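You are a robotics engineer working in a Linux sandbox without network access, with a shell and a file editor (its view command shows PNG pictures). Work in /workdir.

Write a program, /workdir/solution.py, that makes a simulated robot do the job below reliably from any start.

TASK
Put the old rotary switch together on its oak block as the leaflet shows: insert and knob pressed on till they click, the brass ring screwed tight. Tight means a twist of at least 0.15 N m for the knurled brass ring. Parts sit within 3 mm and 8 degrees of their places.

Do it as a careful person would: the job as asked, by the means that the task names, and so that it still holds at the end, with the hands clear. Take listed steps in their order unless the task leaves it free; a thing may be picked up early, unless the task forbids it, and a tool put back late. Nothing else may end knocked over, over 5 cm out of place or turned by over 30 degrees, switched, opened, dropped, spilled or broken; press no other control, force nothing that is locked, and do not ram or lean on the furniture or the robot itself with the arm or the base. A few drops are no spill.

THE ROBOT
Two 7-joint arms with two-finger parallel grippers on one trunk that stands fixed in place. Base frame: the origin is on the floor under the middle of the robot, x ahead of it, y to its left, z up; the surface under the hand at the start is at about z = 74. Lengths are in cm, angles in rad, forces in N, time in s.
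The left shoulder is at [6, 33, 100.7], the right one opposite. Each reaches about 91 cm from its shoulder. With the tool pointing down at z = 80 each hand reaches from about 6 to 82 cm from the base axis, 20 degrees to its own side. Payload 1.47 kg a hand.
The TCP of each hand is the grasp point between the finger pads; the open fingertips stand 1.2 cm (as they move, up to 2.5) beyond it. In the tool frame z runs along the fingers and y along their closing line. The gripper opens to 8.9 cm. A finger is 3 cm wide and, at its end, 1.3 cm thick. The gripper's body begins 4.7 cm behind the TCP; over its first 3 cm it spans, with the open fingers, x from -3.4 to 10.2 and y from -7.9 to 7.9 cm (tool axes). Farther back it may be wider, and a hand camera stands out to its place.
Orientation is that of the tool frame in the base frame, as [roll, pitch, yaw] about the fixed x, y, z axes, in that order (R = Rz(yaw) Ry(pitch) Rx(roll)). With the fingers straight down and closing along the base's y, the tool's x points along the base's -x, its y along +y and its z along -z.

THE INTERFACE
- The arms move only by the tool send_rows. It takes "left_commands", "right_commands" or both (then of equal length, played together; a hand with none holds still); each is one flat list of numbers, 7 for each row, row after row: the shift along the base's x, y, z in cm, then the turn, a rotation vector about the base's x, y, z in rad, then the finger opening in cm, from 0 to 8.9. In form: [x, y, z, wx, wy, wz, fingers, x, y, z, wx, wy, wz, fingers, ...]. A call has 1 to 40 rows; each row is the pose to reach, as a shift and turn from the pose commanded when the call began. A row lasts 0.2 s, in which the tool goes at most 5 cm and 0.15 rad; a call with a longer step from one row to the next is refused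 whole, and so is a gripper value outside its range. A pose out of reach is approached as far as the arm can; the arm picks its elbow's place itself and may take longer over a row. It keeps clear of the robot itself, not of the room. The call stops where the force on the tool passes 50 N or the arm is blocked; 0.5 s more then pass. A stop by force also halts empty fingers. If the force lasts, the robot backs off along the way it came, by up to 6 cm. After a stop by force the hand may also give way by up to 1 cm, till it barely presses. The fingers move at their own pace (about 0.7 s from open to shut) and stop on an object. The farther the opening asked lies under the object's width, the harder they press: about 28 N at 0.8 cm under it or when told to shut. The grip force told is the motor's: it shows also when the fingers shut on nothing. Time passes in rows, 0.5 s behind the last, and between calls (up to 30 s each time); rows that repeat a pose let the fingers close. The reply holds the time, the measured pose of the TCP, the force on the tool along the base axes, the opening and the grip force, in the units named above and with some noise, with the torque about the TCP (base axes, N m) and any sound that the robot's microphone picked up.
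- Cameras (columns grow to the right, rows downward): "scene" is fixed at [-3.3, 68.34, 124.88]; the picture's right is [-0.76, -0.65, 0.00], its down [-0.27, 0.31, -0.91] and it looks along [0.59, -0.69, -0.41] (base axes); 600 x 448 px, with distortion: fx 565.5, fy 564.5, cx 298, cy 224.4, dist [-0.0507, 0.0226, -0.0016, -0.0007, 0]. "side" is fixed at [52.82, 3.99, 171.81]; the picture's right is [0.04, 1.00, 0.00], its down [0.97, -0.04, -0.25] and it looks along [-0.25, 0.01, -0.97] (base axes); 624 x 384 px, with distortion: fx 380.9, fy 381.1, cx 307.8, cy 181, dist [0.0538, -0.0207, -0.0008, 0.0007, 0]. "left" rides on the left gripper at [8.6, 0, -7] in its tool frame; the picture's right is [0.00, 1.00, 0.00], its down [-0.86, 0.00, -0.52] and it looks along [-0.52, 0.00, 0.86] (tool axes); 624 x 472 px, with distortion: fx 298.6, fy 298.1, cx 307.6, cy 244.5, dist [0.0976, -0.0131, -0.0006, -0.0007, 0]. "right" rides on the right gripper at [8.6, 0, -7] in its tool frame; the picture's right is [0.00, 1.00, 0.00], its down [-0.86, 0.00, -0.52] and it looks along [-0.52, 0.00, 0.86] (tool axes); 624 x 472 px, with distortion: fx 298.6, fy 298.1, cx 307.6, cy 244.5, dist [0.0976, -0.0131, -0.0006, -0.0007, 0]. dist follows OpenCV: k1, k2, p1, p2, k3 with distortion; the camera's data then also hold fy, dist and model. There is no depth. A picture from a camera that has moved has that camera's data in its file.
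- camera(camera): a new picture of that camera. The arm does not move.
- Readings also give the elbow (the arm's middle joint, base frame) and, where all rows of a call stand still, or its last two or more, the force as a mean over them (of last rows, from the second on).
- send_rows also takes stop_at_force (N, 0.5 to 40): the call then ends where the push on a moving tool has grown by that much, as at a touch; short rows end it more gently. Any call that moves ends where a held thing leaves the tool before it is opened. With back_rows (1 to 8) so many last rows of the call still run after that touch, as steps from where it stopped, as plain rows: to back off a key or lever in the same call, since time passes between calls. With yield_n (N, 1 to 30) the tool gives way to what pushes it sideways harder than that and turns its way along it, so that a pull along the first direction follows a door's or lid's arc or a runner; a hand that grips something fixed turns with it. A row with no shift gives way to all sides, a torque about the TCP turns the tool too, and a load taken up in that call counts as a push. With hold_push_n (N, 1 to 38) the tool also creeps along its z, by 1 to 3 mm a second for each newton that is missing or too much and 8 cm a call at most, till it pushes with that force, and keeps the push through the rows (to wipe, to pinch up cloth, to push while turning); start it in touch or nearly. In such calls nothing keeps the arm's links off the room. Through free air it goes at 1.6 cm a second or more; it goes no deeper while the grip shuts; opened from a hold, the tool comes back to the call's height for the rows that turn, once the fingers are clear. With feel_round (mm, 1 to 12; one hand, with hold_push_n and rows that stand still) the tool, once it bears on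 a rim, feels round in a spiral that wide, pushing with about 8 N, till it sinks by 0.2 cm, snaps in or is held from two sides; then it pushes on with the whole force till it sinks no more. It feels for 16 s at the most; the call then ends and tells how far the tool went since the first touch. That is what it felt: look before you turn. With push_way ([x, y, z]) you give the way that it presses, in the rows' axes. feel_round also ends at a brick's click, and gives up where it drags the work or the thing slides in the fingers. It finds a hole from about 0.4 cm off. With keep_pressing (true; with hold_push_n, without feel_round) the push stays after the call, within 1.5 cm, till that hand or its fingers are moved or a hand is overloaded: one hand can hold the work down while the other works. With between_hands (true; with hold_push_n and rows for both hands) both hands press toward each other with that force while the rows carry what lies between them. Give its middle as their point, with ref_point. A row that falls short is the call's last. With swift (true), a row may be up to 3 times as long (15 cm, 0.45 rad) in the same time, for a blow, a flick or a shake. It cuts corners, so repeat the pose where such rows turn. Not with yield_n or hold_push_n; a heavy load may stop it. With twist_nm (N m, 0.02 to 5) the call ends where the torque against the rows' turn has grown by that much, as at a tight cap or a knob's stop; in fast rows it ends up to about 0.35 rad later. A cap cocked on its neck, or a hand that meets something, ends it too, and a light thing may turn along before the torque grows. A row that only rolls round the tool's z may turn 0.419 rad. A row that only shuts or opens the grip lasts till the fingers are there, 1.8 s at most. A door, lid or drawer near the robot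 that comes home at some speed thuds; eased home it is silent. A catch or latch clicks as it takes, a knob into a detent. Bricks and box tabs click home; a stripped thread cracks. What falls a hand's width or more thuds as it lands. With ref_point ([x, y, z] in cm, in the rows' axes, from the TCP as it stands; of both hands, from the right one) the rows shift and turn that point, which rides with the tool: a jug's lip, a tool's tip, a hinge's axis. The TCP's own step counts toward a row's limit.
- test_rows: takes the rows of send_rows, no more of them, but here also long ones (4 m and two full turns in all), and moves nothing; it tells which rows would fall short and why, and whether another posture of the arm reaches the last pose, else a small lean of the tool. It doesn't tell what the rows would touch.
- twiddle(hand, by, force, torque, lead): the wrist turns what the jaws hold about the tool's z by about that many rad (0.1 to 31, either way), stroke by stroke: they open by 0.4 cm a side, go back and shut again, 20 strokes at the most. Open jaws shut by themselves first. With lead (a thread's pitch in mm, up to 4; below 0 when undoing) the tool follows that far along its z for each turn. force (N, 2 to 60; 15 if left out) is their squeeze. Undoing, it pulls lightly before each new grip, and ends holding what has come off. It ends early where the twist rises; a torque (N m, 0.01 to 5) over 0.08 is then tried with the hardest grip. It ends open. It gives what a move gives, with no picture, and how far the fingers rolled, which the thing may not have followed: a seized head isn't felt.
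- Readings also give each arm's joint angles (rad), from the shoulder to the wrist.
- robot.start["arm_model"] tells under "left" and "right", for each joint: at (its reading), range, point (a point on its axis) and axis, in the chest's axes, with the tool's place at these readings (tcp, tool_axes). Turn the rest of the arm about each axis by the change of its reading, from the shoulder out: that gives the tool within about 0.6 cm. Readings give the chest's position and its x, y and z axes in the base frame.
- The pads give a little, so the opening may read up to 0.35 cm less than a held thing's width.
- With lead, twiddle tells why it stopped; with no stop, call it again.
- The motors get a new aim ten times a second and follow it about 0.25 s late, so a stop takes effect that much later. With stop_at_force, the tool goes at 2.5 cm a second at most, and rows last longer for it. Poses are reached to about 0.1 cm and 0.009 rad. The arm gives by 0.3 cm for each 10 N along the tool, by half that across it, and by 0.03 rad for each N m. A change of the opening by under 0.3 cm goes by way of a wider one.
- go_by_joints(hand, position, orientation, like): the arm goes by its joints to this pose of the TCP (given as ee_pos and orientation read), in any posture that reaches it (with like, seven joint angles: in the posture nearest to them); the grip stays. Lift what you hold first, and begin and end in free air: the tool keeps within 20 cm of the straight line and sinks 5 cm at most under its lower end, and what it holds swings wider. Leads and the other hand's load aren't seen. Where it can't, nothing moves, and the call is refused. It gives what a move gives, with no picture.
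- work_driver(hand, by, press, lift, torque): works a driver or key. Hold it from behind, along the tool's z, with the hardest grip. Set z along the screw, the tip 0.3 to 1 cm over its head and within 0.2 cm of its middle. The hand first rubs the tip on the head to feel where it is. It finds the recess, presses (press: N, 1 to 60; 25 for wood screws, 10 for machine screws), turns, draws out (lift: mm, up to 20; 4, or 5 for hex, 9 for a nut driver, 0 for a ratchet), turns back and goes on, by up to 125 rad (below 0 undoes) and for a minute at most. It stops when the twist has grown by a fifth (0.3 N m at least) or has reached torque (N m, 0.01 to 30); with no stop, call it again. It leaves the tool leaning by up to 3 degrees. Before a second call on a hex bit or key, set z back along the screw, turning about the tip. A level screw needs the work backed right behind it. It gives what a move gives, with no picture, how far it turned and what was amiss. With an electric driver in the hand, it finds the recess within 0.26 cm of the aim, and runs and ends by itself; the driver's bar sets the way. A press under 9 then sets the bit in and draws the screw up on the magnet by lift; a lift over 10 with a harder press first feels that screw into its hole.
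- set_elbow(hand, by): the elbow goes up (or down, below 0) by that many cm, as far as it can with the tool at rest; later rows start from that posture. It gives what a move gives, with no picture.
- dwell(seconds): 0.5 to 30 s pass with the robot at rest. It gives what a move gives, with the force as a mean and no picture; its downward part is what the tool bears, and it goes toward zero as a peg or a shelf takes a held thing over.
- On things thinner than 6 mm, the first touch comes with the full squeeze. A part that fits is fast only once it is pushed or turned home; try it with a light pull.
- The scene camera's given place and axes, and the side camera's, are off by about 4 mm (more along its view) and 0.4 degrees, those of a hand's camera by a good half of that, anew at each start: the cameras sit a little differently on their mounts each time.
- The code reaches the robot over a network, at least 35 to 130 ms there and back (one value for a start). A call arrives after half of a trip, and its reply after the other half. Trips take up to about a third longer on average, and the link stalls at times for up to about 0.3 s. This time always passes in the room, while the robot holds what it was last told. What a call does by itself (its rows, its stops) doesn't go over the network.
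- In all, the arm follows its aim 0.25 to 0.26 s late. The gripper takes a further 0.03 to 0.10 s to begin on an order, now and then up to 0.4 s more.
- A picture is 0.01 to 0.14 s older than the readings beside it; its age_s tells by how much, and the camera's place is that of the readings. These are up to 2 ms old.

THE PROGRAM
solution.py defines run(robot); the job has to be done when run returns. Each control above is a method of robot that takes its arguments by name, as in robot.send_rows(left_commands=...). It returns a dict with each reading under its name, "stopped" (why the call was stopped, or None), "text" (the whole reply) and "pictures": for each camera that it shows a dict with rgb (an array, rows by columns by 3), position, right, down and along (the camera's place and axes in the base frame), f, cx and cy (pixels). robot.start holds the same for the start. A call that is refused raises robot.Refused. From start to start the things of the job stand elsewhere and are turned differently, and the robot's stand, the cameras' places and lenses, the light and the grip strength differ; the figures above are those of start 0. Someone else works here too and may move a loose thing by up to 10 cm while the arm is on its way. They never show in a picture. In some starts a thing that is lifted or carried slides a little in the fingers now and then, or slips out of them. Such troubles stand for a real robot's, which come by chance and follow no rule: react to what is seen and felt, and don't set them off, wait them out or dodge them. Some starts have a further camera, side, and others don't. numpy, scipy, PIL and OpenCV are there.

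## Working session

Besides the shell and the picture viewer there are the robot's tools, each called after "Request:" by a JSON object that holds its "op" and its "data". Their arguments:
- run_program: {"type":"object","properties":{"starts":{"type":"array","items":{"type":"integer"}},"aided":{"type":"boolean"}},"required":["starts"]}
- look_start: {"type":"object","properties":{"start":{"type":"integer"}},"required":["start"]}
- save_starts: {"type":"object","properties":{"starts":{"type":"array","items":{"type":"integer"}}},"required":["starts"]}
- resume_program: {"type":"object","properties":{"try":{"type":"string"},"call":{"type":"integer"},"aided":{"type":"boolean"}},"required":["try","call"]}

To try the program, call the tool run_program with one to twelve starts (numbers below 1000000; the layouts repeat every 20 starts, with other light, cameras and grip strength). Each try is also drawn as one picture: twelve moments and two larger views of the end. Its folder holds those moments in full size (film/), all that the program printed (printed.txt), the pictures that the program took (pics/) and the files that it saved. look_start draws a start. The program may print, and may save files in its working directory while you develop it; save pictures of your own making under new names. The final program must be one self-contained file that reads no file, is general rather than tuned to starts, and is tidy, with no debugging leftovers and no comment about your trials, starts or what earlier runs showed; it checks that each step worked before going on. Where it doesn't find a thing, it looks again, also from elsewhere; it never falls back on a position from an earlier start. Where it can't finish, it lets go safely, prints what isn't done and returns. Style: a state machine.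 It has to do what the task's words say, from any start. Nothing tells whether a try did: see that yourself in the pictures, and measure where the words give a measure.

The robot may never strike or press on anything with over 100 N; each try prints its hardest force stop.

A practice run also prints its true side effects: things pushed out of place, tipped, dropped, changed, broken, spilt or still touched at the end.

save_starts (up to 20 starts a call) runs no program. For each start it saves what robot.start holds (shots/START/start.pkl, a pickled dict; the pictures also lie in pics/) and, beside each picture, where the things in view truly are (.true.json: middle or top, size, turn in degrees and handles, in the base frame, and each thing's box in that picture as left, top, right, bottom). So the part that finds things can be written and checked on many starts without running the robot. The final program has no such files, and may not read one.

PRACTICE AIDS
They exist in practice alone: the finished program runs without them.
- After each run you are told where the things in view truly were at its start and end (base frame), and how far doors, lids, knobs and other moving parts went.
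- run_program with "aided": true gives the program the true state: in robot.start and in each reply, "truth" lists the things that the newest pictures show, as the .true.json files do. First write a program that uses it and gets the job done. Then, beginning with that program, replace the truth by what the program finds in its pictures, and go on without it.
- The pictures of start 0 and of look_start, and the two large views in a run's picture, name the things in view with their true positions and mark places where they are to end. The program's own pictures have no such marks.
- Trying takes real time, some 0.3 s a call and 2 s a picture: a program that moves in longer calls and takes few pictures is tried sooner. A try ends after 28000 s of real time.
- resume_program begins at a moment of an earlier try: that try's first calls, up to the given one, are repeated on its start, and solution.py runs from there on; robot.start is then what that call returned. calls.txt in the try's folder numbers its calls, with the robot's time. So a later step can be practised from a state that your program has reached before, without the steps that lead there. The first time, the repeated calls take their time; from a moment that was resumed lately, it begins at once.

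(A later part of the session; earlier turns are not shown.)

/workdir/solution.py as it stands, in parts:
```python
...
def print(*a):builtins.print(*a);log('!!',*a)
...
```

```bash
cd /workdir && cat > xp.py <<'EOF'
import numpy as np
NAMES={'oak switch block':'B','porcelain switch insert':'I','round switch cover':'C','knurled brass ring':'R','cream wing knob':'K'}
class X:
    def __init__(s,robot,hand,op):
        s.r,s.h,s.op=robot,hand,op;s.show('start',robot.start)
    def show(s,tag,r):
        h=s.h;s.last=r
        T=' '.join(f"{NAMES[t['name']]}{t['foot_top_z'][0]}/{t['yaw']}/{t['tilt']}" for t in r.get('truth') or [] if t['name'] in NAMES)
        heard=[l for l in r['text'].split('\n') if l.startswith('heard')]
        print(tag,r[h+'_ee_pos'],'F',r[h+'_contact_force'],'T',r[h+'_wrist_torque'],'o',r[h+'_opening'],T,*heard,(r.get('stopped') or '')[:50])
        return r
    def go(s,tag,d,n=1,rest=1,**k):
        d=np.r_[d,np.zeros(6)][:6]
        rows=[[*(d*min(1,(i+1)/n)),s.op] for i in range(n+rest)]
        return s.show(tag,s.r.send_rows(**{s.h+'_commands':[float(v) for r in rows for v in r]},**k))
    def grip(s,op):
        s.op=op;return s.go('grip',[0,0,0],1)
EOF
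cat xp.py > solution.py; cat >> solution.py <<'EOF'
def run(robot):
    x=X(robot,'left',0)
    for i in range(10):x.go('up',[0,0,0.1])
    for i in range(3):x.go('up',[0,0,0.5])
EOF
```

```text
(no output)
```

Request:
{"op": "resume_program", "data": {"try": "020_start3", "call": 228, "aided": true}}

```text
start 3: the program ran to its end; ended at 386 s after 13 calls; force stops 0; side effects: switch knob is still touched; picture: runs/021_start3/film.png
truly, at the start (base frame, cm): oak switch block middle [51.4, -7.1, 75.5], turned -14.0 degrees; round switch cover middle [56.9, 6.7, 75.3], turned 157.0 degrees; porcelain switch insert middle [58.6, 24.4, 76.4], turned 143.0 degrees; knurled brass ring middle [31.3, 29.7, 74.4], turned -167.0 degrees; cream wing knob middle [37.6, -15.4, 75.2], turned -56.0 degrees; porcelain fuse cap middle [54.0, 59.0, 75.6], turned 90.0 degrees; two-hole fuse cover middle [40.0, 56.0, 75.8], turned -8.0 degrees; switch leaflet middle [75.4, 7.6, 87.3], turned -88.0 degrees
truly, at the end (base frame, cm): oak switch block middle [51.0, -7.2, 75.5], turned -22.0 degrees; round switch cover middle [47.0, -5.6, 77.4], turned -93.0 degrees; porcelain switch insert middle [47.0, -5.6, 78.5], turned -23.0 degrees; knurled brass ring middle [47.0, -5.6, 79.2], turned -54.0 degrees; cream wing knob middle [46.9, -5.5, 84.7], turned 156.0 degrees; switch leaflet middle [75.4, 7.6, 87.3], turned -88.0 degrees
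start [46.83, -5.46, 84.43] F [0.4, 0.0, 0.7] T [-0.03, 0.0, 0.03] o 0.99 B74.0/-22.0/0 C76.0/-93.0/0 I76.0/-23.0/0 R78.7/-54.0/0 K80.9/156.0/0 stopped in row 7 (left hand): the force on the too
up [46.83, -5.46, 84.54] F [0.1, -0.3, 0.3] T [0.0, 0.01, 0.02] o 0.99 B74.0/-22.0/0 C76.0/-93.0/0 I76.0/-23.0/0 R78.7/-54.0/0 K81.0/156.0/0 
up [46.83, -5.47, 84.65] F [-0.8, 0.1, -0.6] T [-0.02, 0.01, -0.02] o 0.99 B74.0/-22.0/0 C76.0/-93.0/0 I76.0/-23.0/0 R78.7/-54.0/0 K81.1/156.0/0 
up [46.84, -5.46, 84.75] F [0.2, 0.6, -0.3] T [-0.01, 0.0, 0.0] o 0.99 B74.0/-22.0/0 C76.0/-93.0/0 I76.0/-23.0/0 R78.7/-54.0/0 K81.2/156.0/0 
up [46.83, -5.47, 84.86] F [-0.1, -0.5, -0.3] T [-0.01, -0.01, 0.01] o 0.99 B74.0/-22.0/0 C76.0/-93.0/0 I76.0/-23.0/0 R78.7/-54.0/0 K81.3/156.0/0 
up [46.85, -5.48, 84.97] F [-0.3, -0.2, -1.0] T [-0.02, 0.01, 0.01] o 0.99 B74.0/-22.0/0 C76.0/-93.0/0 I76.0/-23.0/0 R78.7/-54.0/0 K81.4/156.0/0 
up [46.86, -5.46, 85.06] F [-0.2, 0.6, -0.5] T [0.03, 0.0, 0.01] o 0.99 B74.0/-22.0/0 C76.0/-93.0/0 I76.0/-23.0/0 R78.7/-54.0/0 K81.5/156.0/0 
up [46.84, -5.46, 85.16] F [-0.2, -0.3, 0.2] T [-0.02, -0.01, 0.01] o 0.99 B74.0/-22.0/0 C76.0/-93.0/0 I76.0/-23.0/0 R78.7/-54.0/0 K81.6/156.0/0 
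up [46.85, -5.47, 85.26] F [-0.7, -0.4, 0.2] T [-0.03, -0.02, 0.01] o 0.99 B74.0/-22.0/0 C76.0/-93.0/0 I76.0/-23.0/0 R78.7/-54.0/0 K81.7/156.0/0 
up [46.85, -5.47, 85.36] F [0.1, 0.6, -0.3] T [0.01, -0.01, 0.01] o 0.99 B74.0/-22.0/0 C76.0/-93.0/0 I76.0/-23.0/0 R78.7/-54.0/0 K81.8/156.0/0 
up [46.86, -5.48, 85.47] F [0.2, 0.5, 0.4] T [0.02, 0.01, 0.02] o 0.99 B74.0/-22.0/0 C76.0/-93.0/0 I76.0/-23.0/0 R78.7/-54.0/0 K81.9/156.0/0 
up [46.9, -5.55, 85.92] F [-1.6, 0.3, -0.4] T [-0.03, 0.01, 0.01] o 0.99 B74.0/-22.0/0 C76.0/-93.0/0 I76.0/-23.0/0 R78.7/-54.0/0 K82.4/156.0/0 
up [46.91, -5.54, 86.44] F [0.2, 0.2, 0.4] T [-0.04, -0.02, 0.01] o 0.99 B74.0/-22.0/0 C76.0/-93.0/0 I76.0/-23.0/0 R78.7/-54.0/0 K82.9/156.0/0 
up [46.88, -5.51, 86.96] F [-0.1, 0.9, 0.4] T [-0.02, 0.03, 0.0] o 0.99 B74.0/-22.0/0 C76.0/-93.0/0 I76.0/-23.0/0 R78.7/-54.0/0 K83.4/156.0/0
```

```bash
cd /workdir && cat >> xp.py <<'EOF'
    def truth(s,n):
        for t in s.last.get('truth') or []:
            if NAMES.get(t['name'])==n:return t
    def centre(s):
        for _ in range(3):
            d=np.array(s.truth('I')['centre'][:2])-s.truth('K')['centre'][:2]
            print('off',d.round(2),s.truth('I')['centre'],s.truth('K')['centre'])
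            if np.abs(d).max()<0.05:break
            s.go('ctr',[*d,0],1,2)
EOF
cat xp.py > solution.py; cat >> solution.py <<'EOF'
def run(robot):
    x=X(robot,'left',0)
    x.go('up',[0,0,0.3]);x.centre()
    for i in range(18):
        r=x.go('dn',[0,0,-0.1])
        if r['left_contact_force'][2]>12:break
    for i in range(14):x.go('up',[0,0,0.1])
    for i in range(2):x.go('up',[0,0,0.5])
EOF
```

```text
(no output)
```

Request:
{"op": "resume_program", "data": {"try": "020_start3", "call": 228, "aided": true}}

```text
start 3: the program ran to its end; ended at 412 s after 38 calls; force stops 0; side effects: switch knob is still touched; picture: runs/022_start3/film.png
truly, at the start (base frame, cm): oak switch block middle [51.4, -7.1, 75.5], turned -14.0 degrees; round switch cover middle [56.9, 6.7, 75.3], turned 157.0 degrees; porcelain switch insert middle [58.6, 24.4, 76.4], turned 143.0 degrees; knurled brass ring middle [31.3, 29.7, 74.4], turned -167.0 degrees; cream wing knob middle [37.6, -15.4, 75.2], turned -56.0 degrees; porcelain fuse cap middle [54.0, 59.0, 75.6], turned 90.0 degrees; two-hole fuse cover middle [40.0, 56.0, 75.8], turned -8.0 degrees; switch leaflet middle [75.4, 7.6, 87.3], turned -88.0 degrees
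truly, at the end (base frame, cm): oak switch block middle [51.0, -7.2, 75.5], turned -22.0 degrees; round switch cover middle [47.0, -5.5, 79.5], turned -93.0 degrees; porcelain switch insert middle [47.0, -5.5, 80.6], turned -23.0 degrees; knurled brass ring middle [47.0, -5.5, 81.3], turned -54.0 degrees; cream wing knob middle [47.0, -5.5, 83.1], turned 156.0 degrees; switch leaflet middle [75.4, 7.6, 87.3], turned -88.0 degrees
3.0/0 I76.0/-23.0/0 R78.7/-54.0/0 K79.7/156.0/0 
dn [47.08, -5.61, 83.28] F [-1.6, 0.2, 6.0] T [-0.06, 0.0, 0.0] o 0.99 B74.0/-22.0/0 C76.0/-93.0/0 I76.0/-23.0/0 R78.7/-54.0/0 K79.7/156.0/0 
up [47.08, -5.61, 83.28] F [-1.2, 0.7, 6.0] T [-0.02, -0.02, 0.02] o 0.99 B74.0/-22.0/0 C76.0/-93.0/0 I76.0/-23.0/0 R78.7/-54.0/0 K79.7/156.0/0 
up [47.09, -5.6, 83.28] F [-0.9, -1.5, 3.5] T [-0.12, -0.03, -0.03] o 0.99 B74.0/-22.0/0 C76.0/-93.0/0 I76.0/-23.0/0 R78.7/-54.0/0 K79.7/156.0/0 
up [47.1, -5.58, 83.28] F [-0.2, -0.4, 0.5] T [-0.05, -0.04, -0.01] o 0.99 B74.0/-22.0/0 C76.0/-93.0/0 I76.0/-23.0/0 R78.7/-54.0/0 K79.7/156.0/0 
up [47.1, -5.59, 83.28] F [0.1, 0.6, 0.2] T [0.0, 0.0, -0.01] o 0.99 B74.0/-22.0/0 C76.0/-93.0/0 I76.0/-23.0/0 R78.7/-54.0/0 K79.7/156.0/0 
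up [47.06, -5.56, 83.4] F [0.0, -0.6, -1.4] T [0.01, -0.02, 0.02] o 0.99 B74.0/-22.0/0 C76.2/-93.0/0 I76.1/-23.0/0 R78.8/-54.0/0 K79.9/156.0/0 
up [47.07, -5.57, 83.49] F [0.1, 0.8, -1.4] T [0.01, -0.01, 0.0] o 0.99 B74.0/-22.0/0 C76.2/-93.0/0 I76.2/-23.0/0 R78.9/-54.0/0 K79.9/156.0/0 
up [47.08, -5.6, 83.66] F [0.0, 0.2, -1.1] T [0.02, 0.02, 0.03] o 0.99 B74.0/-22.0/0 C76.4/-93.0/0 I76.4/-23.0/0 R79.1/-54.0/0 K80.1/156.0/0 
up [47.05, -5.57, 83.76] F [0.2, -0.1, -1.0] T [-0.02, 0.01, -0.01] o 0.99 B74.0/-22.0/0 C76.5/-93.0/0 I76.5/-23.0/0 R79.2/-54.0/0 K80.2/156.0/0 
up [47.07, -5.57, 83.8] F [-0.1, 0.4, -1.3] T [0.02, -0.01, 0.0] o 0.99 B74.0/-22.0/0 C76.5/-93.0/0 I76.5/-23.0/0 R79.2/-54.0/0 K80.3/156.0/0 
up [47.06, -5.56, 83.92] F [-0.5, 0.1, -1.6] T [0.01, 0.02, 0.01] o 0.99 B74.0/-22.0/0 C76.7/-93.0/0 I76.6/-23.0/0 R79.3/-54.0/0 K80.4/156.0/0 
up [47.08, -5.58, 83.97] F [-0.1, 0.4, -1.9] T [0.02, 0.01, 0.02] o 0.99 B74.0/-22.0/0 C76.7/-93.0/0 I76.7/-23.0/0 R79.4/-54.0/0 K80.4/156.0/0 
up [47.04, -5.57, 84.12] F [-0.4, -0.3, -1.9] T [0.01, 0.02, -0.01] o 0.99 B74.0/-22.0/0 C76.9/-93.0/0 I76.9/-23.0/0 R79.6/-54.0/0 K80.6/156.0/0 
up [47.04, -5.56, 84.16] F [0.1, 0.3, -1.4] T [0.04, 0.02, 0.03] o 0.99 B74.0/-22.0/0 C76.9/-93.0/0 I76.9/-23.0/0 R79.6/-54.0/0 K80.6/156.0/0 
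up [47.04, -5.55, 84.3] F [-0.2, 0.5, -1.8] T [-0.01, 0.0, -0.01] o 0.99 B74.0/-22.0/0 C77.0/-93.0/0 I77.0/-23.0/0 R79.7/-54.0/0 K80.8/156.0/0 
up [47.01, -5.53, 84.83] F [-0.6, -0.7, -1.0] T [-0.01, 0.02, -0.03] o 0.99 B74.0/-22.0/0 C77.5/-93.0/0 I77.5/-23.0/0 R80.2/-54.0/0 K81.3/156.0/0 
up [47.03, -5.54, 85.38] F [-0.5, -0.1, -1.0] T [-0.01, 0.01, 0.01] o 0.99 B74.0/-22.0/0 C78.1/-93.0/0 I78.1/-23.0/0 R80.8/-54.0/0 K81.8/156.0/0
```

```bash
cd /workdir && head -26 runs/022_start3/printed.txt | cut -c1-220
```

```text
start [46.83, -5.46, 84.43] F [0.4, 0.0, 0.7] T [-0.03, 0.0, 0.03] o 0.99 B74.0/-22.0/0 C76.0/-93.0/0 I76.0/-23.0/0 R78.7/-54.0/0 K80.9/156.0/0 stopped in row 7 (left hand): the force on the too
up [46.83, -5.47, 84.75] F [0.1, -0.3, 0.3] T [0.0, 0.01, 0.02] o 0.99 B74.0/-22.0/0 C76.0/-93.0/0 I76.0/-23.0/0 R78.7/-54.0/0 K81.2/156.0/0 
off [ 0.2 -0.1] [47.0, -5.6, 78.5] [46.8, -5.5, 82.5]
ctr [47.02, -5.52, 84.73] F [-0.8, 0.1, -0.6] T [0.0, -0.01, 0.0] o 0.99 B74.0/-22.0/0 C76.0/-93.0/0 I76.0/-23.0/0 R78.7/-54.0/0 K81.2/156.0/0 
off [ 0.  -0.1] [47.0, -5.6, 78.5] [47.0, -5.5, 82.5]
ctr [47.05, -5.68, 84.74] F [1.2, 0.7, 0.3] T [-0.01, 0.01, 0.01] o 0.99 B74.0/-22.0/0 C76.0/-93.0/0 I76.0/-23.0/0 R78.7/-54.0/0 K81.2/156.0/0 
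off [0.  0.1] [47.0, -5.6, 78.5] [47.0, -5.7, 82.5]
ctr [47.09, -5.56, 84.76] F [-0.1, 0.1, -0.3] T [-0.01, -0.04, -0.02] o 0.99 B74.0/-22.0/0 C76.0/-93.0/0 I76.0/-23.0/0 R78.7/-54.0/0 K81.2/156.0/0 
dn [47.0, -5.54, 84.65] F [0.6, -0.4, 0.7] T [0.0, 0.01, -0.03] o 0.99 B74.0/-22.0/0 C76.0/-93.0/0 I76.0/-23.0/0 R78.7/-54.0/0 K81.1/156.0/0 
dn [47.02, -5.56, 84.52] F [-0.3, 0.3, -0.7] T [-0.01, 0.01, 0.01] o 0.99 B74.0/-22.0/0 C76.0/-93.0/0 I76.0/-23.0/0 R78.7/-54.0/0 K81.0/156.0/0 
dn [47.02, -5.55, 84.4] F [-0.4, 0.3, -0.8] T [-0.02, 0.01, -0.01] o 0.99 B74.0/-22.0/0 C76.0/-93.0/0 I76.0/-23.0/0 R78.7/-54.0/0 K80.9/156.0/0 
dn [47.01, -5.55, 84.3] F [-0.3, 0.2, -0.3] T [0.0, -0.06, 0.02] o 0.99 B74.0/-22.0/0 C76.0/-93.0/0 I76.0/-23.0/0 R78.7/-54.0/0 K80.8/156.0/0 
dn [47.02, -5.58, 84.23] F [0.3, 0.1, -0.3] T [-0.02, -0.01, 0.01] o 0.99 B74.0/-22.0/0 C76.0/-93.0/0 I76.0/-23.0/0 R78.7/-54.0/0 K80.7/156.0/0 
dn [47.03, -5.59, 84.1] F [-0.7, 0.4, 0.1] T [0.0, 0.03, 0.01] o 0.99 B74.0/-22.0/0 C76.0/-93.0/0 I76.0/-23.0/0 R78.7/-54.0/0 K80.6/156.0/0 
dn [47.09, -5.6, 83.99] F [-1.5, 0.5, -0.8] T [0.0, 0.03, 0.0] o 0.99 B74.0/-22.0/0 C76.0/-93.0/0 I76.0/-23.0/0 R78.7/-54.0/0 K80.5/156.0/0 
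dn [47.1, -5.61, 83.93] F [0.4, 0.6, -0.3] T [0.03, 0.02, 0.0] o 0.99 B74.0/-22.0/0 C76.0/-93.0/0 I76.0/-23.0/0 R78.7/-54.0/0 K80.4/156.0/0 
dn [47.08, -5.63, 83.79] F [-0.2, 0.2, -0.4] T [0.0, -0.01, -0.01] o 0.99 B74.0/-22.0/0 C76.0/-93.0/0 I76.0/-23.0/0 R78.7/-54.0/0 K80.3/156.0/0 
dn [47.09, -5.62, 83.69] F [0.4, -0.2, -0.1] T [-0.01, 0.01, 0.0] o 0.99 B74.0/-22.0/0 C76.0/-93.0/0 I76.0/-23.0/0 R78.7/-54.0/0 K80.1/156.0/0 
dn [47.07, -5.6, 83.58] F [0.5, -0.3, 0.9] T [-0.02, -0.01, 0.02] o 0.99 B74.0/-22.0/0 C76.0/-93.0/0 I76.0/-23.0/0 R78.7/-54.0/0 K80.0/156.0/0 
dn [47.08, -5.6, 83.47] F [0.5, -0.3, -0.1] T [-0.04, 0.02, -0.01] o 0.99 B74.0/-22.0/0 C76.0/-93.0/0 I76.0/-23.0/0 R78.7/-54.0/0 K79.9/156.0/0 
dn [47.07, -5.59, 83.4] F [-0.2, 0.1, 0.1] T [0.04, -0.03, 0.02] o 0.99 B74.0/-22.0/0 C76.0/-93.0/0 I76.0/-23.0/0 R78.7/-54.0/0 K79.9/156.0/0 
dn [47.07, -5.6, 83.38] F [0.2, 1.3, 2.5] T [0.0, 0.02, -0.02] o 0.99 B74.0/-22.0/0 C76.0/-93.0/0 I76.0/-23.0/0 R78.7/-54.0/0 K79.8/156.0/0 
dn [47.07, -5.6, 83.38] F [0.2, -0.6, 2.5] T [-0.03, 0.01, 0.0] o 0.99 B74.0/-22.0/0 C76.0/-93.0/0 I76.0/-23.0/0 R78.7/-54.0/0 K79.8/156.0/0 
dn [47.07, -5.61, 83.28] F [-1.3, 0.6, 2.9] T [-0.01, -0.08, 0.0] o 0.99 B74.0/-22.0/0 C76.0/-93.0/0 I76.0/-23.0/0 R78.7/-54.0/0 K79.7/156.0/0 heard: snap, pop 
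dn [47.07, -5.62, 83.28] F [-0.7, 1.5, 4.5] T [-0.02, -0.02, -0.03] o 0.99 B74.0/-22.0/0 C76.0/-93.0/0 I76.0/-23.0/0 R78.7/-54.0/0 K79.7/156.0/0 
dn [47.08, -5.61, 83.28] F [-1.6, 0.2, 6.0] T [-0.06, 0.0, 0.0] o 0.99 B74.0/-22.0/0 C76.0/-93.0/0 I76.0/-23.0/0 R78.7/-54.0/0 K79.7/156.0/0 
```

```bash
cd /workdir && cat xp.py > solution.py; cat >> solution.py <<'EOF'
def run(robot):
    x=X(robot,'left',0)
    x.go('up',[0,0,0.3]);x.centre()
    x.go('dn',[0,0,-1.2],8)
    def down(lim):
        for i in range(18):
            r=x.go('dn',[0,0,-0.1])
            if r['left_contact_force'][2]>lim:break
    down(12)
    x.go('up',[0,0,0.9],4)
    down(12)
    for i in range(8):x.go('up',[0,0,0.2])
EOF
```

```text
(no output)
```

Request:
{"op": "resume_program", "data": {"try": "020_start3", "call": 228, "aided": true}}

```text
start 3: the program ran to its end; ended at 409 s after 33 calls; force stops 0; side effects: switch knob is still touched; picture: runs/023_start3/film.png
truly, at the start (base frame, cm): oak switch block middle [51.4, -7.1, 75.5], turned -14.0 degrees; round switch cover middle [56.9, 6.7, 75.3], turned 157.0 degrees; porcelain switch insert middle [58.6, 24.4, 76.4], turned 143.0 degrees; knurled brass ring middle [31.3, 29.7, 74.4], turned -167.0 degrees; cream wing knob middle [37.6, -15.4, 75.2], turned -56.0 degrees; porcelain fuse cap middle [54.0, 59.0, 75.6], turned 90.0 degrees; two-hole fuse cover middle [40.0, 56.0, 75.8], turned -8.0 degrees; switch leaflet middle [75.4, 7.6, 87.3], turned -88.0 degrees
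truly, at the end (base frame, cm): oak switch block middle [51.1, -7.2, 75.5], turned -22.0 degrees; round switch cover middle [47.1, -5.6, 78.3], turned -93.0 degrees; porcelain switch insert middle [47.1, -5.6, 79.3], turned -23.0 degrees; knurled brass ring middle [47.1, -5.6, 80.0], turned -54.0 degrees; cream wing knob middle [47.1, -5.6, 81.9], turned 156.0 degrees; switch leaflet middle [75.4, 7.6, 87.3], turned -88.0 degrees
/0 C76.1/-93.0/0 I76.1/-23.0/0 R78.8/-54.0/0 K79.9/156.0/0 
dn [47.11, -5.55, 83.37] F [-0.3, 0.0, 2.7] T [0.04, -0.04, 0.0] o 0.99 B74.0/-22.0/0 C76.1/-93.0/0 I76.1/-23.0/0 R78.8/-54.0/0 K79.8/156.0/0 
dn [47.11, -5.55, 83.36] F [0.1, 0.3, 2.6] T [0.02, 0.02, -0.02] o 0.99 B74.0/-22.0/0 C76.1/-93.0/0 I76.1/-23.0/0 R78.8/-54.0/0 K79.8/156.0/0 
dn [47.1, -5.55, 83.29] F [-1.0, 2.0, 3.2] T [0.04, -0.02, 0.04] o 0.99 B74.0/-22.0/0 C76.0/-93.0/0 I76.0/-23.0/0 R78.7/-54.0/0 K79.7/156.0/0 
dn [47.1, -5.56, 83.28] F [-0.7, 2.3, 4.9] T [0.1, -0.01, 0.05] o 0.99 B74.0/-22.0/0 C76.0/-93.0/0 I76.0/-23.0/0 R78.7/-54.0/0 K79.7/156.0/0 
dn [47.11, -5.55, 83.28] F [-1.8, 1.8, 6.2] T [0.06, -0.01, 0.02] o 0.99 B74.0/-22.0/0 C76.0/-93.0/0 I76.0/-23.0/0 R78.7/-54.0/0 K79.7/156.0/0 
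dn [47.11, -5.56, 83.28] F [-2.1, 3.2, 7.9] T [0.04, -0.01, 0.03] o 0.99 B74.0/-22.0/0 C76.0/-93.0/0 I76.0/-23.0/0 R78.7/-54.0/0 K79.7/156.0/0 
dn [47.13, -5.57, 83.28] F [-1.9, 2.3, 9.1] T [0.06, 0.02, 0.02] o 0.99 B74.0/-22.0/0 C76.0/-93.0/0 I76.0/-23.0/0 R78.7/-54.0/0 K79.7/156.0/0 
dn [47.12, -5.57, 83.27] F [-1.1, 4.1, 10.9] T [0.05, 0.02, 0.05] o 0.99 B74.0/-22.0/0 C76.0/-93.0/0 I76.0/-23.0/0 R78.7/-54.0/0 K79.7/156.0/0 
dn [47.13, -5.58, 83.27] F [-3.1, 3.6, 12.4] T [0.08, 0.05, 0.0] o 0.99 B74.0/-22.0/0 C76.0/-93.0/0 I76.0/-23.0/0 R78.7/-54.0/0 K79.7/156.0/0 
up [47.15, -5.6, 83.27] F [-2.1, 3.1, 10.6] T [0.08, -0.01, 0.03] o 0.99 B74.0/-22.0/0 C76.0/-93.0/0 I76.0/-23.0/0 R78.7/-54.0/0 K79.7/156.0/0 
up [47.14, -5.59, 83.27] F [-0.2, 0.0, 5.4] T [-0.01, -0.04, 0.0] o 0.99 B74.0/-22.0/0 C76.0/-93.0/0 I76.0/-23.0/0 R78.7/-54.0/0 K79.7/156.0/0 
up [47.13, -5.59, 83.27] F [2.1, 0.0, 1.8] T [-0.07, -0.16, 0.06] o 0.99 B74.0/-22.0/0 C76.0/-93.0/0 I76.0/-23.0/0 R78.7/-54.0/0 K79.7/156.0/0 
up [47.15, -5.6, 83.3] F [-0.8, 0.1, -1.1] T [0.01, 0.02, 0.0] o 0.99 B74.0/-22.0/0 C76.0/-93.0/1 I76.0/-23.0/1 R78.7/-54.0/1 K79.8/156.0/0 
up [47.17, -5.58, 83.59] F [-0.3, -0.1, -0.6] T [0.02, 0.03, 0.04] o 0.99 B74.0/-22.0/0 C76.3/-93.0/0 I76.3/-23.0/0 R79.0/-54.0/0 K80.0/156.0/0 
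up [47.16, -5.64, 83.74] F [0.1, 0.5, -1.6] T [0.04, -0.01, -0.03] o 0.99 B74.0/-22.0/0 C76.5/-93.0/0 I76.5/-23.0/0 R79.2/-54.0/0 K80.2/156.0/0 
up [47.14, -5.59, 83.98] F [-0.1, -0.5, -1.1] T [-0.03, 0.0, 0.01] o 0.99 B74.0/-22.0/0 C76.7/-93.0/0 I76.7/-23.0/0 R79.4/-54.0/0 K80.5/156.0/0 
up [47.13, -5.59, 84.16] F [0.3, 0.4, -1.7] T [0.0, 0.02, -0.04] o 0.99 B74.0/-22.0/0 C76.9/-93.0/0 I76.9/-23.0/0 R79.6/-54.0/0 K80.6/156.0/0
```

```bash
cd /workdir && cat $(ls -d runs/* | tail -1)/printed.txt | cut -c1-220 | head -30
```

```text
start [46.83, -5.46, 84.43] F [0.4, 0.0, 0.7] T [-0.03, 0.0, 0.03] o 0.99 B74.0/-22.0/0 C76.0/-93.0/0 I76.0/-23.0/0 R78.7/-54.0/0 K80.9/156.0/0 stopped in row 7 (left hand): the force on the too
up [46.83, -5.47, 84.75] F [0.1, -0.3, 0.3] T [0.0, 0.01, 0.02] o 0.99 B74.0/-22.0/0 C76.0/-93.0/0 I76.0/-23.0/0 R78.7/-54.0/0 K81.2/156.0/0 
off [ 0.2 -0.1] [47.0, -5.6, 78.5] [46.8, -5.5, 82.5]
ctr [47.02, -5.52, 84.73] F [-0.8, 0.1, -0.6] T [0.0, -0.01, 0.0] o 0.99 B74.0/-22.0/0 C76.0/-93.0/0 I76.0/-23.0/0 R78.7/-54.0/0 K81.2/156.0/0 
off [ 0.  -0.1] [47.0, -5.6, 78.5] [47.0, -5.5, 82.5]
ctr [47.05, -5.68, 84.74] F [1.2, 0.7, 0.3] T [-0.01, 0.01, 0.01] o 0.99 B74.0/-22.0/0 C76.0/-93.0/0 I76.0/-23.0/0 R78.7/-54.0/0 K81.2/156.0/0 
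off [0.  0.1] [47.0, -5.6, 78.5] [47.0, -5.7, 82.5]
ctr [47.09, -5.56, 84.76] F [-0.1, 0.1, -0.3] T [-0.01, -0.04, -0.02] o 0.99 B74.0/-22.0/0 C76.0/-93.0/0 I76.0/-23.0/0 R78.7/-54.0/0 K81.2/156.0/0 
dn [47.08, -5.6, 83.43] F [0.6, -0.5, 0.7] T [0.0, 0.01, -0.03] o 0.99 B74.0/-22.0/0 C76.0/-93.0/0 I76.0/-23.0/0 R78.7/-54.0/0 K79.9/156.0/0 
dn [47.09, -5.61, 83.39] F [-0.3, 0.3, 0.5] T [0.03, -0.02, -0.02] o 0.99 B74.0/-22.0/0 C76.0/-93.0/0 I76.0/-23.0/0 R78.7/-54.0/0 K79.9/156.0/0 
dn [47.08, -5.62, 83.36] F [-0.8, 0.6, 1.3] T [-0.01, 0.01, -0.01] o 0.99 B74.0/-22.0/0 C76.0/-93.0/0 I76.0/-23.0/0 R78.7/-54.0/0 K79.8/156.0/0 
dn [47.06, -5.63, 83.26] F [-0.1, 0.1, 2.7] T [-0.02, -0.02, -0.01] o 0.99 B74.0/-22.0/0 C76.0/-93.0/0 I76.0/-23.0/0 R78.7/-54.0/0 K79.7/156.0/0 heard: snap, pop 
dn [47.06, -5.63, 83.26] F [-1.6, 0.6, 2.9] T [0.0, -0.03, 0.01] o 0.99 B74.0/-22.0/0 C76.0/-93.0/0 I76.0/-23.0/0 R78.7/-54.0/0 K79.7/156.0/0 
dn [47.07, -5.63, 83.26] F [-0.9, 1.5, 4.5] T [-0.01, -0.02, -0.03] o 0.99 B74.0/-22.0/0 C76.0/-93.0/0 I76.0/-23.0/0 R78.7/-54.0/0 K79.7/156.0/0 
dn [47.07, -5.64, 83.26] F [-2.6, 1.7, 6.4] T [0.07, -0.03, 0.03] o 0.99 B74.0/-22.0/0 C76.0/-93.0/0 I76.0/-23.0/0 R78.7/-54.0/0 K79.7/156.0/0 
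dn [47.08, -5.65, 83.26] F [-1.8, 3.1, 7.4] T [0.06, 0.03, 0.03] o 0.99 B74.0/-22.0/0 C76.0/-93.0/0 I76.0/-23.0/0 R78.7/-54.0/0 K79.7/156.0/0 
dn [47.1, -5.66, 83.26] F [-2.4, 2.6, 9.5] T [0.05, 0.05, 0.04] o 0.99 B74.0/-22.0/0 C76.0/-93.0/0 I76.0/-23.0/0 R78.7/-54.0/0 K79.7/156.0/0 
dn [47.11, -5.67, 83.25] F [-4.6, 3.9, 13.9] T [0.11, 0.12, 0.0] o 0.99 B74.0/-22.0/0 C76.0/-93.0/0 I76.0/-23.0/0 R78.7/-54.0/0 K79.7/156.0/0 
up [47.06, -5.48, 83.53] F [-0.3, 0.3, -1.7] T [0.01, 0.01, 0.0] o 0.99 B74.0/-22.0/0 C76.3/-93.0/0 I76.2/-23.0/0 R78.9/-54.0/0 K80.0/156.0/0 
dn [47.08, -5.51, 83.39] F [0.9, -0.4, -0.9] T [0.01, -0.03, 0.0] o 0.99 B74.0/-22.0/0 C76.1/-93.0/0 I76.1/-23.0/0 R78.8/-54.0/0 K79.9/156.0/0 
dn [47.11, -5.55, 83.37] F [-0.3, 0.0, 2.7] T [0.04, -0.04, 0.0] o 0.99 B74.0/-22.0/0 C76.1/-93.0/0 I76.1/-23.0/0 R78.8/-54.0/0 K79.8/156.0/0 
dn [47.11, -5.55, 83.36] F [0.1, 0.3, 2.6] T [0.02, 0.02, -0.02] o 0.99 B74.0/-22.0/0 C76.1/-93.0/0 I76.1/-23.0/0 R78.8/-54.0/0 K79.8/156.0/0 
dn [47.1, -5.55, 83.29] F [-1.0, 2.0, 3.2] T [0.04, -0.02, 0.04] o 0.99 B74.0/-22.0/0 C76.0/-93.0/0 I76.0/-23.0/0 R78.7/-54.0/0 K79.7/156.0/0 
dn [47.1, -5.56, 83.28] F [-0.7, 2.3, 4.9] T [0.1, -0.01, 0.05] o 0.99 B74.0/-22.0/0 C76.0/-93.0/0 I76.0/-23.0/0 R78.7/-54.0/0 K79.7/156.0/0 
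dn [47.11, -5.55, 83.28] F [-1.8, 1.8, 6.2] T [0.06, -0.01, 0.02] o 0.99 B74.0/-22.0/0 C76.0/-93.0/0 I76.0/-23.0/0 R78.7/-54.0/0 K79.7/156.0/0 
dn [47.11, -5.56, 83.28] F [-2.1, 3.2, 7.9] T [0.04, -0.01, 0.03] o 0.99 B74.0/-22.0/0 C76.0/-93.0/0 I76.0/-23.0/0 R78.7/-54.0/0 K79.7/156.0/0 
dn [47.13, -5.57, 83.28] F [-1.9, 2.3, 9.1] T [0.06, 0.02, 0.02] o 0.99 B74.0/-22.0/0 C76.0/-93.0/0 I76.0/-23.0/0 R78.7/-54.0/0 K79.7/156.0/0 
dn [47.12, -5.57, 83.27] F [-1.1, 4.1, 10.9] T [0.05, 0.02, 0.05] o 0.99 B74.0/-22.0/0 C76.0/-93.0/0 I76.0/-23.0/0 R78.7/-54.0/0 K79.7/156.0/0 
dn [47.13, -5.58, 83.27] F [-3.1, 3.6, 12.4] T [0.08, 0.05, 0.0] o 0.99 B74.0/-22.0/0 C76.0/-93.0/0 I76.0/-23.0/0 R78.7/-54.0/0 K79.7/156.0/0 
up [47.15, -5.6, 83.27] F [-2.1, 3.1, 10.6] T [0.08, -0.01, 0.03] o 0.99 B74.0/-22.0/0 C76.0/-93.0/0 I76.0/-23.0/0 R78.7/-54.0/0 K79.7/156.0/0 
```

```bash
cd /workdir && cat >> xp.py <<'EOF'
    def down(s,lim,step=0.1):
        for i in range(25):
            r=s.go('dn',[0,0,-step])
            if r[s.h+'_contact_force'][2]>lim:break
EOF
sed -i "s/T=' '.join(f\"{NAMES\[t\['name'\]\]}{t\['foot_top_z'\]\[0\]}\/{t\['yaw'\]}\/{t\['tilt'\]}\"/T=' '.join(f\"{NAMES[t['name']]}{t['foot_top_z'][0]}\/{t['yaw']:.0f}\"+(f\"\/t{t['tilt']}\" if t['tilt'] else '')/" xp.py
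sed -i "s/print(tag,r\[h+'_ee_pos'\],'F',r\[h+'_contact_force'\],'T',r\[h+'_wrist_torque'\],'o',r\[h+'_opening'\],T,/print(tag,r[h+'_ee_pos'][2],'F',r[h+'_contact_force'],'Tz',r[h+'_wrist_torque'][2],T,/" xp.py
cat xp.py > solution.py; cat >> solution.py <<'EOF'
def run(robot):
    x=X(robot,'left',0)
    x.go('up',[0,0,0.3]);x.centre()
    x.go('dn',[0,0,-1.2],8)
    x.down(6)
    for a in (0.02,0.02,0.02,0.02,-0.08,-0.02,-0.02,-0.02,-0.02,0.08):x.go(f'turn{a}',[0,0,0,0,0,a],2)
    x.go('up',[0,0,1.4],4)
    x.go('dn',[0,0,-0.6],4)
    x.down(6)
    for i in range(4):x.go('up',[0,0,0.3])
EOF
```

```text
(no output)
```

Request:
{"op": "resume_program", "data": {"try": "020_start3", "call": 228, "aided": true}}

```text
start 3: the program ran to its end; ended at 413 s after 35 calls; force stops 0; side effects: switch knob is still touched; picture: runs/024_start3/film.png
truly, at the start (base frame, cm): oak switch block middle [51.4, -7.1, 75.5], turned -14.0 degrees; round switch cover middle [56.9, 6.7, 75.3], turned 157.0 degrees; porcelain switch insert middle [58.6, 24.4, 76.4], turned 143.0 degrees; knurled brass ring middle [31.3, 29.7, 74.4], turned -167.0 degrees; cream wing knob middle [37.6, -15.4, 75.2], turned -56.0 degrees; porcelain fuse cap middle [54.0, 59.0, 75.6], turned 90.0 degrees; two-hole fuse cover middle [40.0, 56.0, 75.8], turned -8.0 degrees; switch leaflet middle [75.4, 7.6, 87.3], turned -88.0 degrees
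truly, at the end (base frame, cm): oak switch block middle [50.9, -7.3, 75.5], turned -25.0 degrees; round switch cover middle [47.1, -5.5, 78.2], turned -93.0 degrees; porcelain switch insert middle [47.1, -5.5, 79.3], turned -23.0 degrees; knurled brass ring middle [47.1, -5.5, 80.0], turned -54.0 degrees; cream wing knob middle [47.1, -5.5, 81.9], turned 156.0 degrees; switch leaflet middle [75.4, 7.6, 87.3], turned -88.0 degrees
 0.01 B74.0/-22 C76.0/-93 I76.0/-23 R78.7/-54 K79.8/156 
dn 83.27 F [-1.7, 0.6, 3.1] Tz 0.01 B74.0/-22 C76.0/-93 I76.0/-23 R78.7/-54 K79.7/156 heard: snap, pop 
dn 83.27 F [-0.9, 1.6, 4.7] Tz -0.02 B74.0/-22 C76.0/-93 I76.0/-23 R78.7/-54 K79.7/156 
dn 83.27 F [-2.6, 1.7, 6.5] Tz 0.03 B74.0/-22 C76.0/-93 I76.0/-23 R78.7/-54 K79.7/156 
turn0.02 83.26 F [-1.7, 1.7, 6.7] Tz 0.0 B74.0/-22 C76.0/-92 I76.0/-22 R78.7/-52 K79.7/158 
turn0.02 83.26 F [-1.6, 1.0, 5.4] Tz -0.05 B74.0/-22 C76.0/-91 I76.0/-21 R78.7/-51 K79.7/159 
turn0.02 83.26 F [-1.1, 2.0, 5.1] Tz -0.09 B74.0/-21 C76.0/-90 I76.0/-20 R78.7/-50 K79.7/160 
turn0.02 83.26 F [-1.4, 1.1, 5.6] Tz -0.19 B74.0/-21 C76.0/-90 I76.0/-19 R78.7/-50 K79.7/160 
turn-0.08 83.25 F [0.0, 0.8, 6.8] Tz 0.11 B74.0/-21 C76.0/-93 I76.0/-22 R78.7/-53 K79.7/157 
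turn-0.02 83.25 F [-0.3, -0.2, 6.0] Tz 0.18 B74.0/-22 C76.0/-94 I76.0/-23 R78.7/-54 K79.7/156 
turn-0.02 83.25 F [0.1, -1.5, 5.1] Tz 0.18 B74.0/-23 C76.0/-95 I76.0/-25 R78.7/-55 K79.7/155 
turn-0.02 83.25 F [-0.9, 1.8, 7.3] Tz 0.24 B74.0/-24 C76.0/-96 I76.0/-26 R78.7/-56 K79.7/154 
turn-0.02 83.25 F [-1.2, -0.1, 5.7] Tz 0.2 B74.0/-25 C76.0/-97 I76.0/-27 R78.7/-57 K79.7/152 
turn0.08 83.25 F [0.4, -0.3, 5.7] Tz -0.05 B74.0/-25 C76.0/-94 I76.0/-23 R78.7/-54 K79.7/156 
up 84.24 F [-0.6, 0.2, -0.5] Tz -0.01 B74.0/-25 C77.0/-93 I77.0/-23 R79.7/-54 K80.7/156 
dn 83.61 F [1.0, 0.4, -1.8] Tz -0.03 B74.0/-25 C76.4/-93 I76.3/-23 R79.0/-54 K80.1/156 
dn 83.59 F [0.3, -0.4, -1.0] Tz 0.01 B74.0/-25 C76.3/-93 I76.3/-23 R79.0/-54 K80.0/156 
dn 83.49 F [0.7, -0.3, -0.7] Tz 0.0 B74.0/-25 C76.2/-93 I76.2/-23 R78.9/-54 K80.0/156 
dn 83.39 F [-0.6, 0.1, -0.1] Tz 0.0 B74.0/-24 C76.1/-93 I76.1/-23 R78.8/-54 K79.8/156 
dn 83.39 F [0.6, -0.2, -0.1] Tz 0.01 B74.0/-24 C76.1/-93 I76.1/-23 R78.8/-54 K79.9/156 
dn 83.37 F [-0.2, 0.5, 2.0] Tz 0.01 B74.0/-24 C76.1/-93 I76.1/-23 R78.8/-54 K79.8/156 
dn 83.27 F [1.1, 0.8, 2.4] Tz 0.02 B74.0/-24 C76.0/-93 I76.0/-23 R78.7/-54 K79.7/156 
dn 83.26 F [-0.8, 1.1, 4.7] Tz -0.01 B74.0/-24 C76.0/-93 I76.0/-23 R78.7/-54 K79.7/156 
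dn 83.26 F [-1.1, 1.6, 6.6] Tz 0.0 B74.0/-24 C76.0/-93 I76.0/-23 R78.7/-54 K79.7/156 
up 83.27 F [0.4, -0.6, 0.7] Tz 0.02 B74.0/-24 C76.0/-93 I76.0/-23 R78.7/-54 K79.7/156 
up 83.45 F [-0.5, 0.4, -0.7] Tz -0.02 B74.0/-25 C76.2/-93 I76.2/-23 R78.9/-54 K79.9/156 
up 83.84 F [-0.8, 0.7, -1.0] Tz 0.0 B74.0/-25 C76.6/-93 I76.6/-23 R79.3/-54 K80.3/156 
up 84.14 F [-0.2, -0.1, -1.8] Tz 0.02 B74.0/-25 C76.9/-93 I76.9/-23 R79.6/-54 K80.6/156
```

```bash
cd /workdir && cat $(ls -d runs/* | tail -1)/printed.txt | cut -c1-220 | sed -n '9,22p'
```

```text
dn 83.51 F [0.6, -0.6, 0.6] Tz -0.03 B74.0/-22 C76.0/-93 I76.0/-23 R78.7/-54 K80.0/156 
dn 83.39 F [-0.2, 0.2, 0.2] Tz -0.02 B74.0/-22 C76.0/-93 I76.0/-23 R78.7/-54 K79.9/156 
dn 83.37 F [-0.5, 0.3, 1.0] Tz -0.01 B74.0/-22 C76.0/-93 I76.0/-23 R78.7/-54 K79.8/156 
dn 83.36 F [0.2, -0.1, 2.6] Tz 0.01 B74.0/-22 C76.0/-93 I76.0/-23 R78.7/-54 K79.8/156 
dn 83.27 F [-1.7, 0.6, 3.1] Tz 0.01 B74.0/-22 C76.0/-93 I76.0/-23 R78.7/-54 K79.7/156 heard: snap, pop 
dn 83.27 F [-0.9, 1.6, 4.7] Tz -0.02 B74.0/-22 C76.0/-93 I76.0/-23 R78.7/-54 K79.7/156 
dn 83.27 F [-2.6, 1.7, 6.5] Tz 0.03 B74.0/-22 C76.0/-93 I76.0/-23 R78.7/-54 K79.7/156 
turn0.02 83.26 F [-1.7, 1.7, 6.7] Tz 0.0 B74.0/-22 C76.0/-92 I76.0/-22 R78.7/-52 K79.7/158 
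turn0.02 83.26 F [-1.6, 1.0, 5.4] Tz -0.05 B74.0/-22 C76.0/-91 I76.0/-21 R78.7/-51 K79.7/159 
turn0.02 83.26 F [-1.1, 2.0, 5.1] Tz -0.09 B74.0/-21 C76.0/-90 I76.0/-20 R78.7/-50 K79.7/160 
turn0.02 83.26 F [-1.4, 1.1, 5.6] Tz -0.19 B74.0/-21 C76.0/-90 I76.0/-19 R78.7/-50 K79.7/160 
turn-0.08 83.25 F [0.0, 0.8, 6.8] Tz 0.11 B74.0/-21 C76.0/-93 I76.0/-22 R78.7/-53 K79.7/157 
turn-0.02 83.25 F [-0.3, -0.2, 6.0] Tz 0.18 B74.0/-22 C76.0/-94 I76.0/-23 R78.7/-54 K79.7/156 
turn-0.02 83.25 F [0.1, -1.5, 5.1] Tz 0.18 B74.0/-23 C76.0/-95 I76.0/-25 R78.7/-55 K79.7/155 
```

```bash
cd /workdir && cat xp.py > solution.py; cat >> solution.py <<'EOF'
def run(robot):
    x=X(robot,'left',0)
    x.go('up',[0,0,0.3]);x.centre()
    x.go('dn',[0,0,-1.1],8)
    for a in (0.04,0.04,0.04,0.04,0.04,-0.2,-0.04,-0.04,-0.04,-0.04,0.16):x.go(f'turn{a}',[0,0,0,0,0,a],2)
    x.grip(2.6);x.go('up',[0,0,2.5],2);x.grip(0)
    x.go('dn',[0,0,-3],20,stop_at_force=2)
    x.down(10)
EOF
```

```text
(no output)
```

Request:
{"op": "resume_program", "data": {"try": "020_start3", "call": 228, "aided": true}}

```text
start 3: the program ran to its end; ended at 407 s after 28 calls; force stops 0; side effects: switch knob is still touched; picture: runs/025_start3/film.png
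truly, at the start (base frame, cm): oak switch block middle [51.4, -7.1, 75.5], turned -14.0 degrees; round switch cover middle [56.9, 6.7, 75.3], turned 157.0 degrees; porcelain switch insert middle [58.6, 24.4, 76.4], turned 143.0 degrees; knurled brass ring middle [31.3, 29.7, 74.4], turned -167.0 degrees; cream wing knob middle [37.6, -15.4, 75.2], turned -56.0 degrees; porcelain fuse cap middle [54.0, 59.0, 75.6], turned 90.0 degrees; two-hole fuse cover middle [40.0, 56.0, 75.8], turned -8.0 degrees; switch leaflet middle [75.4, 7.6, 87.3], turned -88.0 degrees
truly, at the end (base frame, cm): oak switch block middle [51.1, -7.2, 75.5], turned -22.0 degrees; round switch cover middle [47.1, -5.6, 77.4], turned -93.0 degrees; porcelain switch insert middle [47.1, -5.6, 78.5], turned -23.0 degrees; knurled brass ring middle [47.1, -5.6, 79.1], turned -54.0 degrees; cream wing knob middle [47.1, -5.6, 81.0], turned 157.0 degrees; switch leaflet middle [75.4, 7.6, 87.3], turned -88.0 degrees
.6, 78.5] [47.0, -5.5, 82.5]
ctr 84.74 F [1.2, 0.7, 0.3] Tz 0.01 B74.0/-22 C76.0/-93 I76.0/-23 R78.7/-54 K81.2/156 
off [0.  0.1] [47.0, -5.6, 78.5] [47.0, -5.7, 82.5]
ctr 84.76 F [-0.1, 0.1, -0.3] Tz -0.02 B74.0/-22 C76.0/-93 I76.0/-23 R78.7/-54 K81.2/156 
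dn 83.58 F [0.6, -0.5, 0.7] Tz -0.03 B74.0/-22 C76.0/-93 I76.0/-23 R78.7/-54 K80.0/156 
turn0.04 83.59 F [-0.3, 0.1, 0.1] Tz -0.02 B74.0/-22 C76.0/-93 I76.0/-23 R78.7/-54 K80.0/159 
turn0.04 83.58 F [-0.6, 0.1, -0.3] Tz 0.01 B74.0/-22 C76.0/-93 I76.0/-23 R78.7/-54 K80.0/161 
turn0.04 83.58 F [-0.5, -0.8, -0.5] Tz 0.0 B74.0/-22 C76.0/-94 I76.0/-23 R78.7/-54 K80.0/163 
turn0.04 83.58 F [0.2, 0.3, -0.2] Tz -0.03 B74.0/-22 C76.0/-94 I76.0/-23 R78.7/-54 K80.0/166 
turn0.04 83.58 F [0.2, 0.2, 0.8] Tz -0.06 B74.0/-22 C76.0/-94 I76.0/-23 R78.7/-54 K80.0/168 
turn-0.2 83.56 F [0.3, 0.6, -1.0] Tz -0.03 B74.0/-22 C76.0/-94 I76.0/-23 R78.7/-54 K80.0/156 
turn-0.04 83.66 F [0.6, 0.8, -0.5] Tz 0.0 B74.0/-22 C76.0/-94 I76.0/-23 R78.7/-54 K80.1/154 
turn-0.04 83.65 F [0.0, -0.2, -0.1] Tz 0.02 B74.0/-22 C76.0/-94 I76.0/-23 R78.7/-54 K80.1/152 
turn-0.04 83.65 F [-0.4, 0.4, 0.8] Tz 0.03 B74.0/-22 C76.0/-94 I76.0/-23 R78.7/-54 K80.1/150 
turn-0.04 83.65 F [0.1, 0.8, 0.0] Tz 0.03 B74.0/-22 C76.0/-94 I76.0/-23 R78.7/-54 K80.1/147 
turn0.16 83.64 F [0.3, 0.4, -0.1] Tz 0.01 B74.0/-22 C76.0/-94 I76.0/-23 R78.7/-54 K80.1/156 
grip 83.64 F [1.1, -0.8, 0.4] Tz 0.02 B74.0/-22 C76.0/-94 I76.0/-23 R78.7/-54 K79.9/156 
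up 86.14 F [0.3, -0.8, 0.2] Tz 0.01 B74.0/-22 C76.0/-94 I76.0/-23 R78.7/-54 K79.9/156 
grip 86.14 F [-0.3, 0.1, -1.4] Tz -0.01 B74.0/-22 C76.0/-94 I76.0/-23 R78.7/-54 K79.9/156 
dn 84.73 F [-0.3, 0.4, 0.0] Tz -0.06 B74.0/-22 C76.0/-94 I76.0/-23 R78.7/-54 K79.7/156 heard: snap stopped in row 11 (left hand): the force on the to
dn 84.69 F [0.4, 0.3, -0.3] Tz 0.0 B74.0/-22 C76.0/-94 I76.0/-23 R78.7/-54 K79.7/156 
dn 84.68 F [-0.1, 1.0, 1.5] Tz 0.0 B74.0/-22 C76.0/-94 I76.0/-23 R78.7/-54 K79.7/156 
dn 84.68 F [-0.5, 0.7, 4.5] Tz 0.01 B74.0/-22 C76.0/-94 I76.0/-23 R78.7/-54 K79.7/156 
dn 84.68 F [-0.7, -0.1, 6.2] Tz 0.02 B74.0/-22 C76.0/-94 I76.0/-23 R78.7/-54 K79.7/156 
dn 84.68 F [-1.7, 1.7, 7.5] Tz 0.0 B74.0/-22 C76.0/-94 I76.0/-23 R78.7/-54 K79.7/156 
dn 84.66 F [-3.0, 3.2, 8.3] Tz 0.01 B74.0/-22 C76.0/-93 I76.0/-23 R78.7/-54 K79.7/157 heard: pop 
dn 84.66 F [-2.3, 2.3, 8.6] Tz 0.01 B74.0/-22 C76.0/-93 I76.0/-23 R78.7/-54 K79.7/157 
dn 84.66 F [-1.7, 3.2, 10.5] Tz 0.02 B74.0/-22 C76.0/-93 I76.0/-23 R78.7/-54 K79.7/157
```

```bash
cd /workdir && cat xp.py > solution.py; cat >> solution.py <<'EOF'
def run(robot):
    x=X(robot,'left',0)
    x.go('up',[0,0,0.3]);x.centre()
    x.go('dn',[0,0,-1.1],8)
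    x.grip(2.6);x.go('up',[0,0,2.5],2);x.grip(0)
    x.go('dn',[0,0,-3],20,stop_at_force=2)
    x.go('up',[0,0,0.5],2);x.grip(2.6);x.go('dn',[0,0,-1.8],5);x.grip(0)
    for i in range(5):x.go('up',[0,0,0.2])
    x.down(14)
    for i in range(6):x.go('up',[0,0,0.3])
EOF
```

```text
(no output)
```

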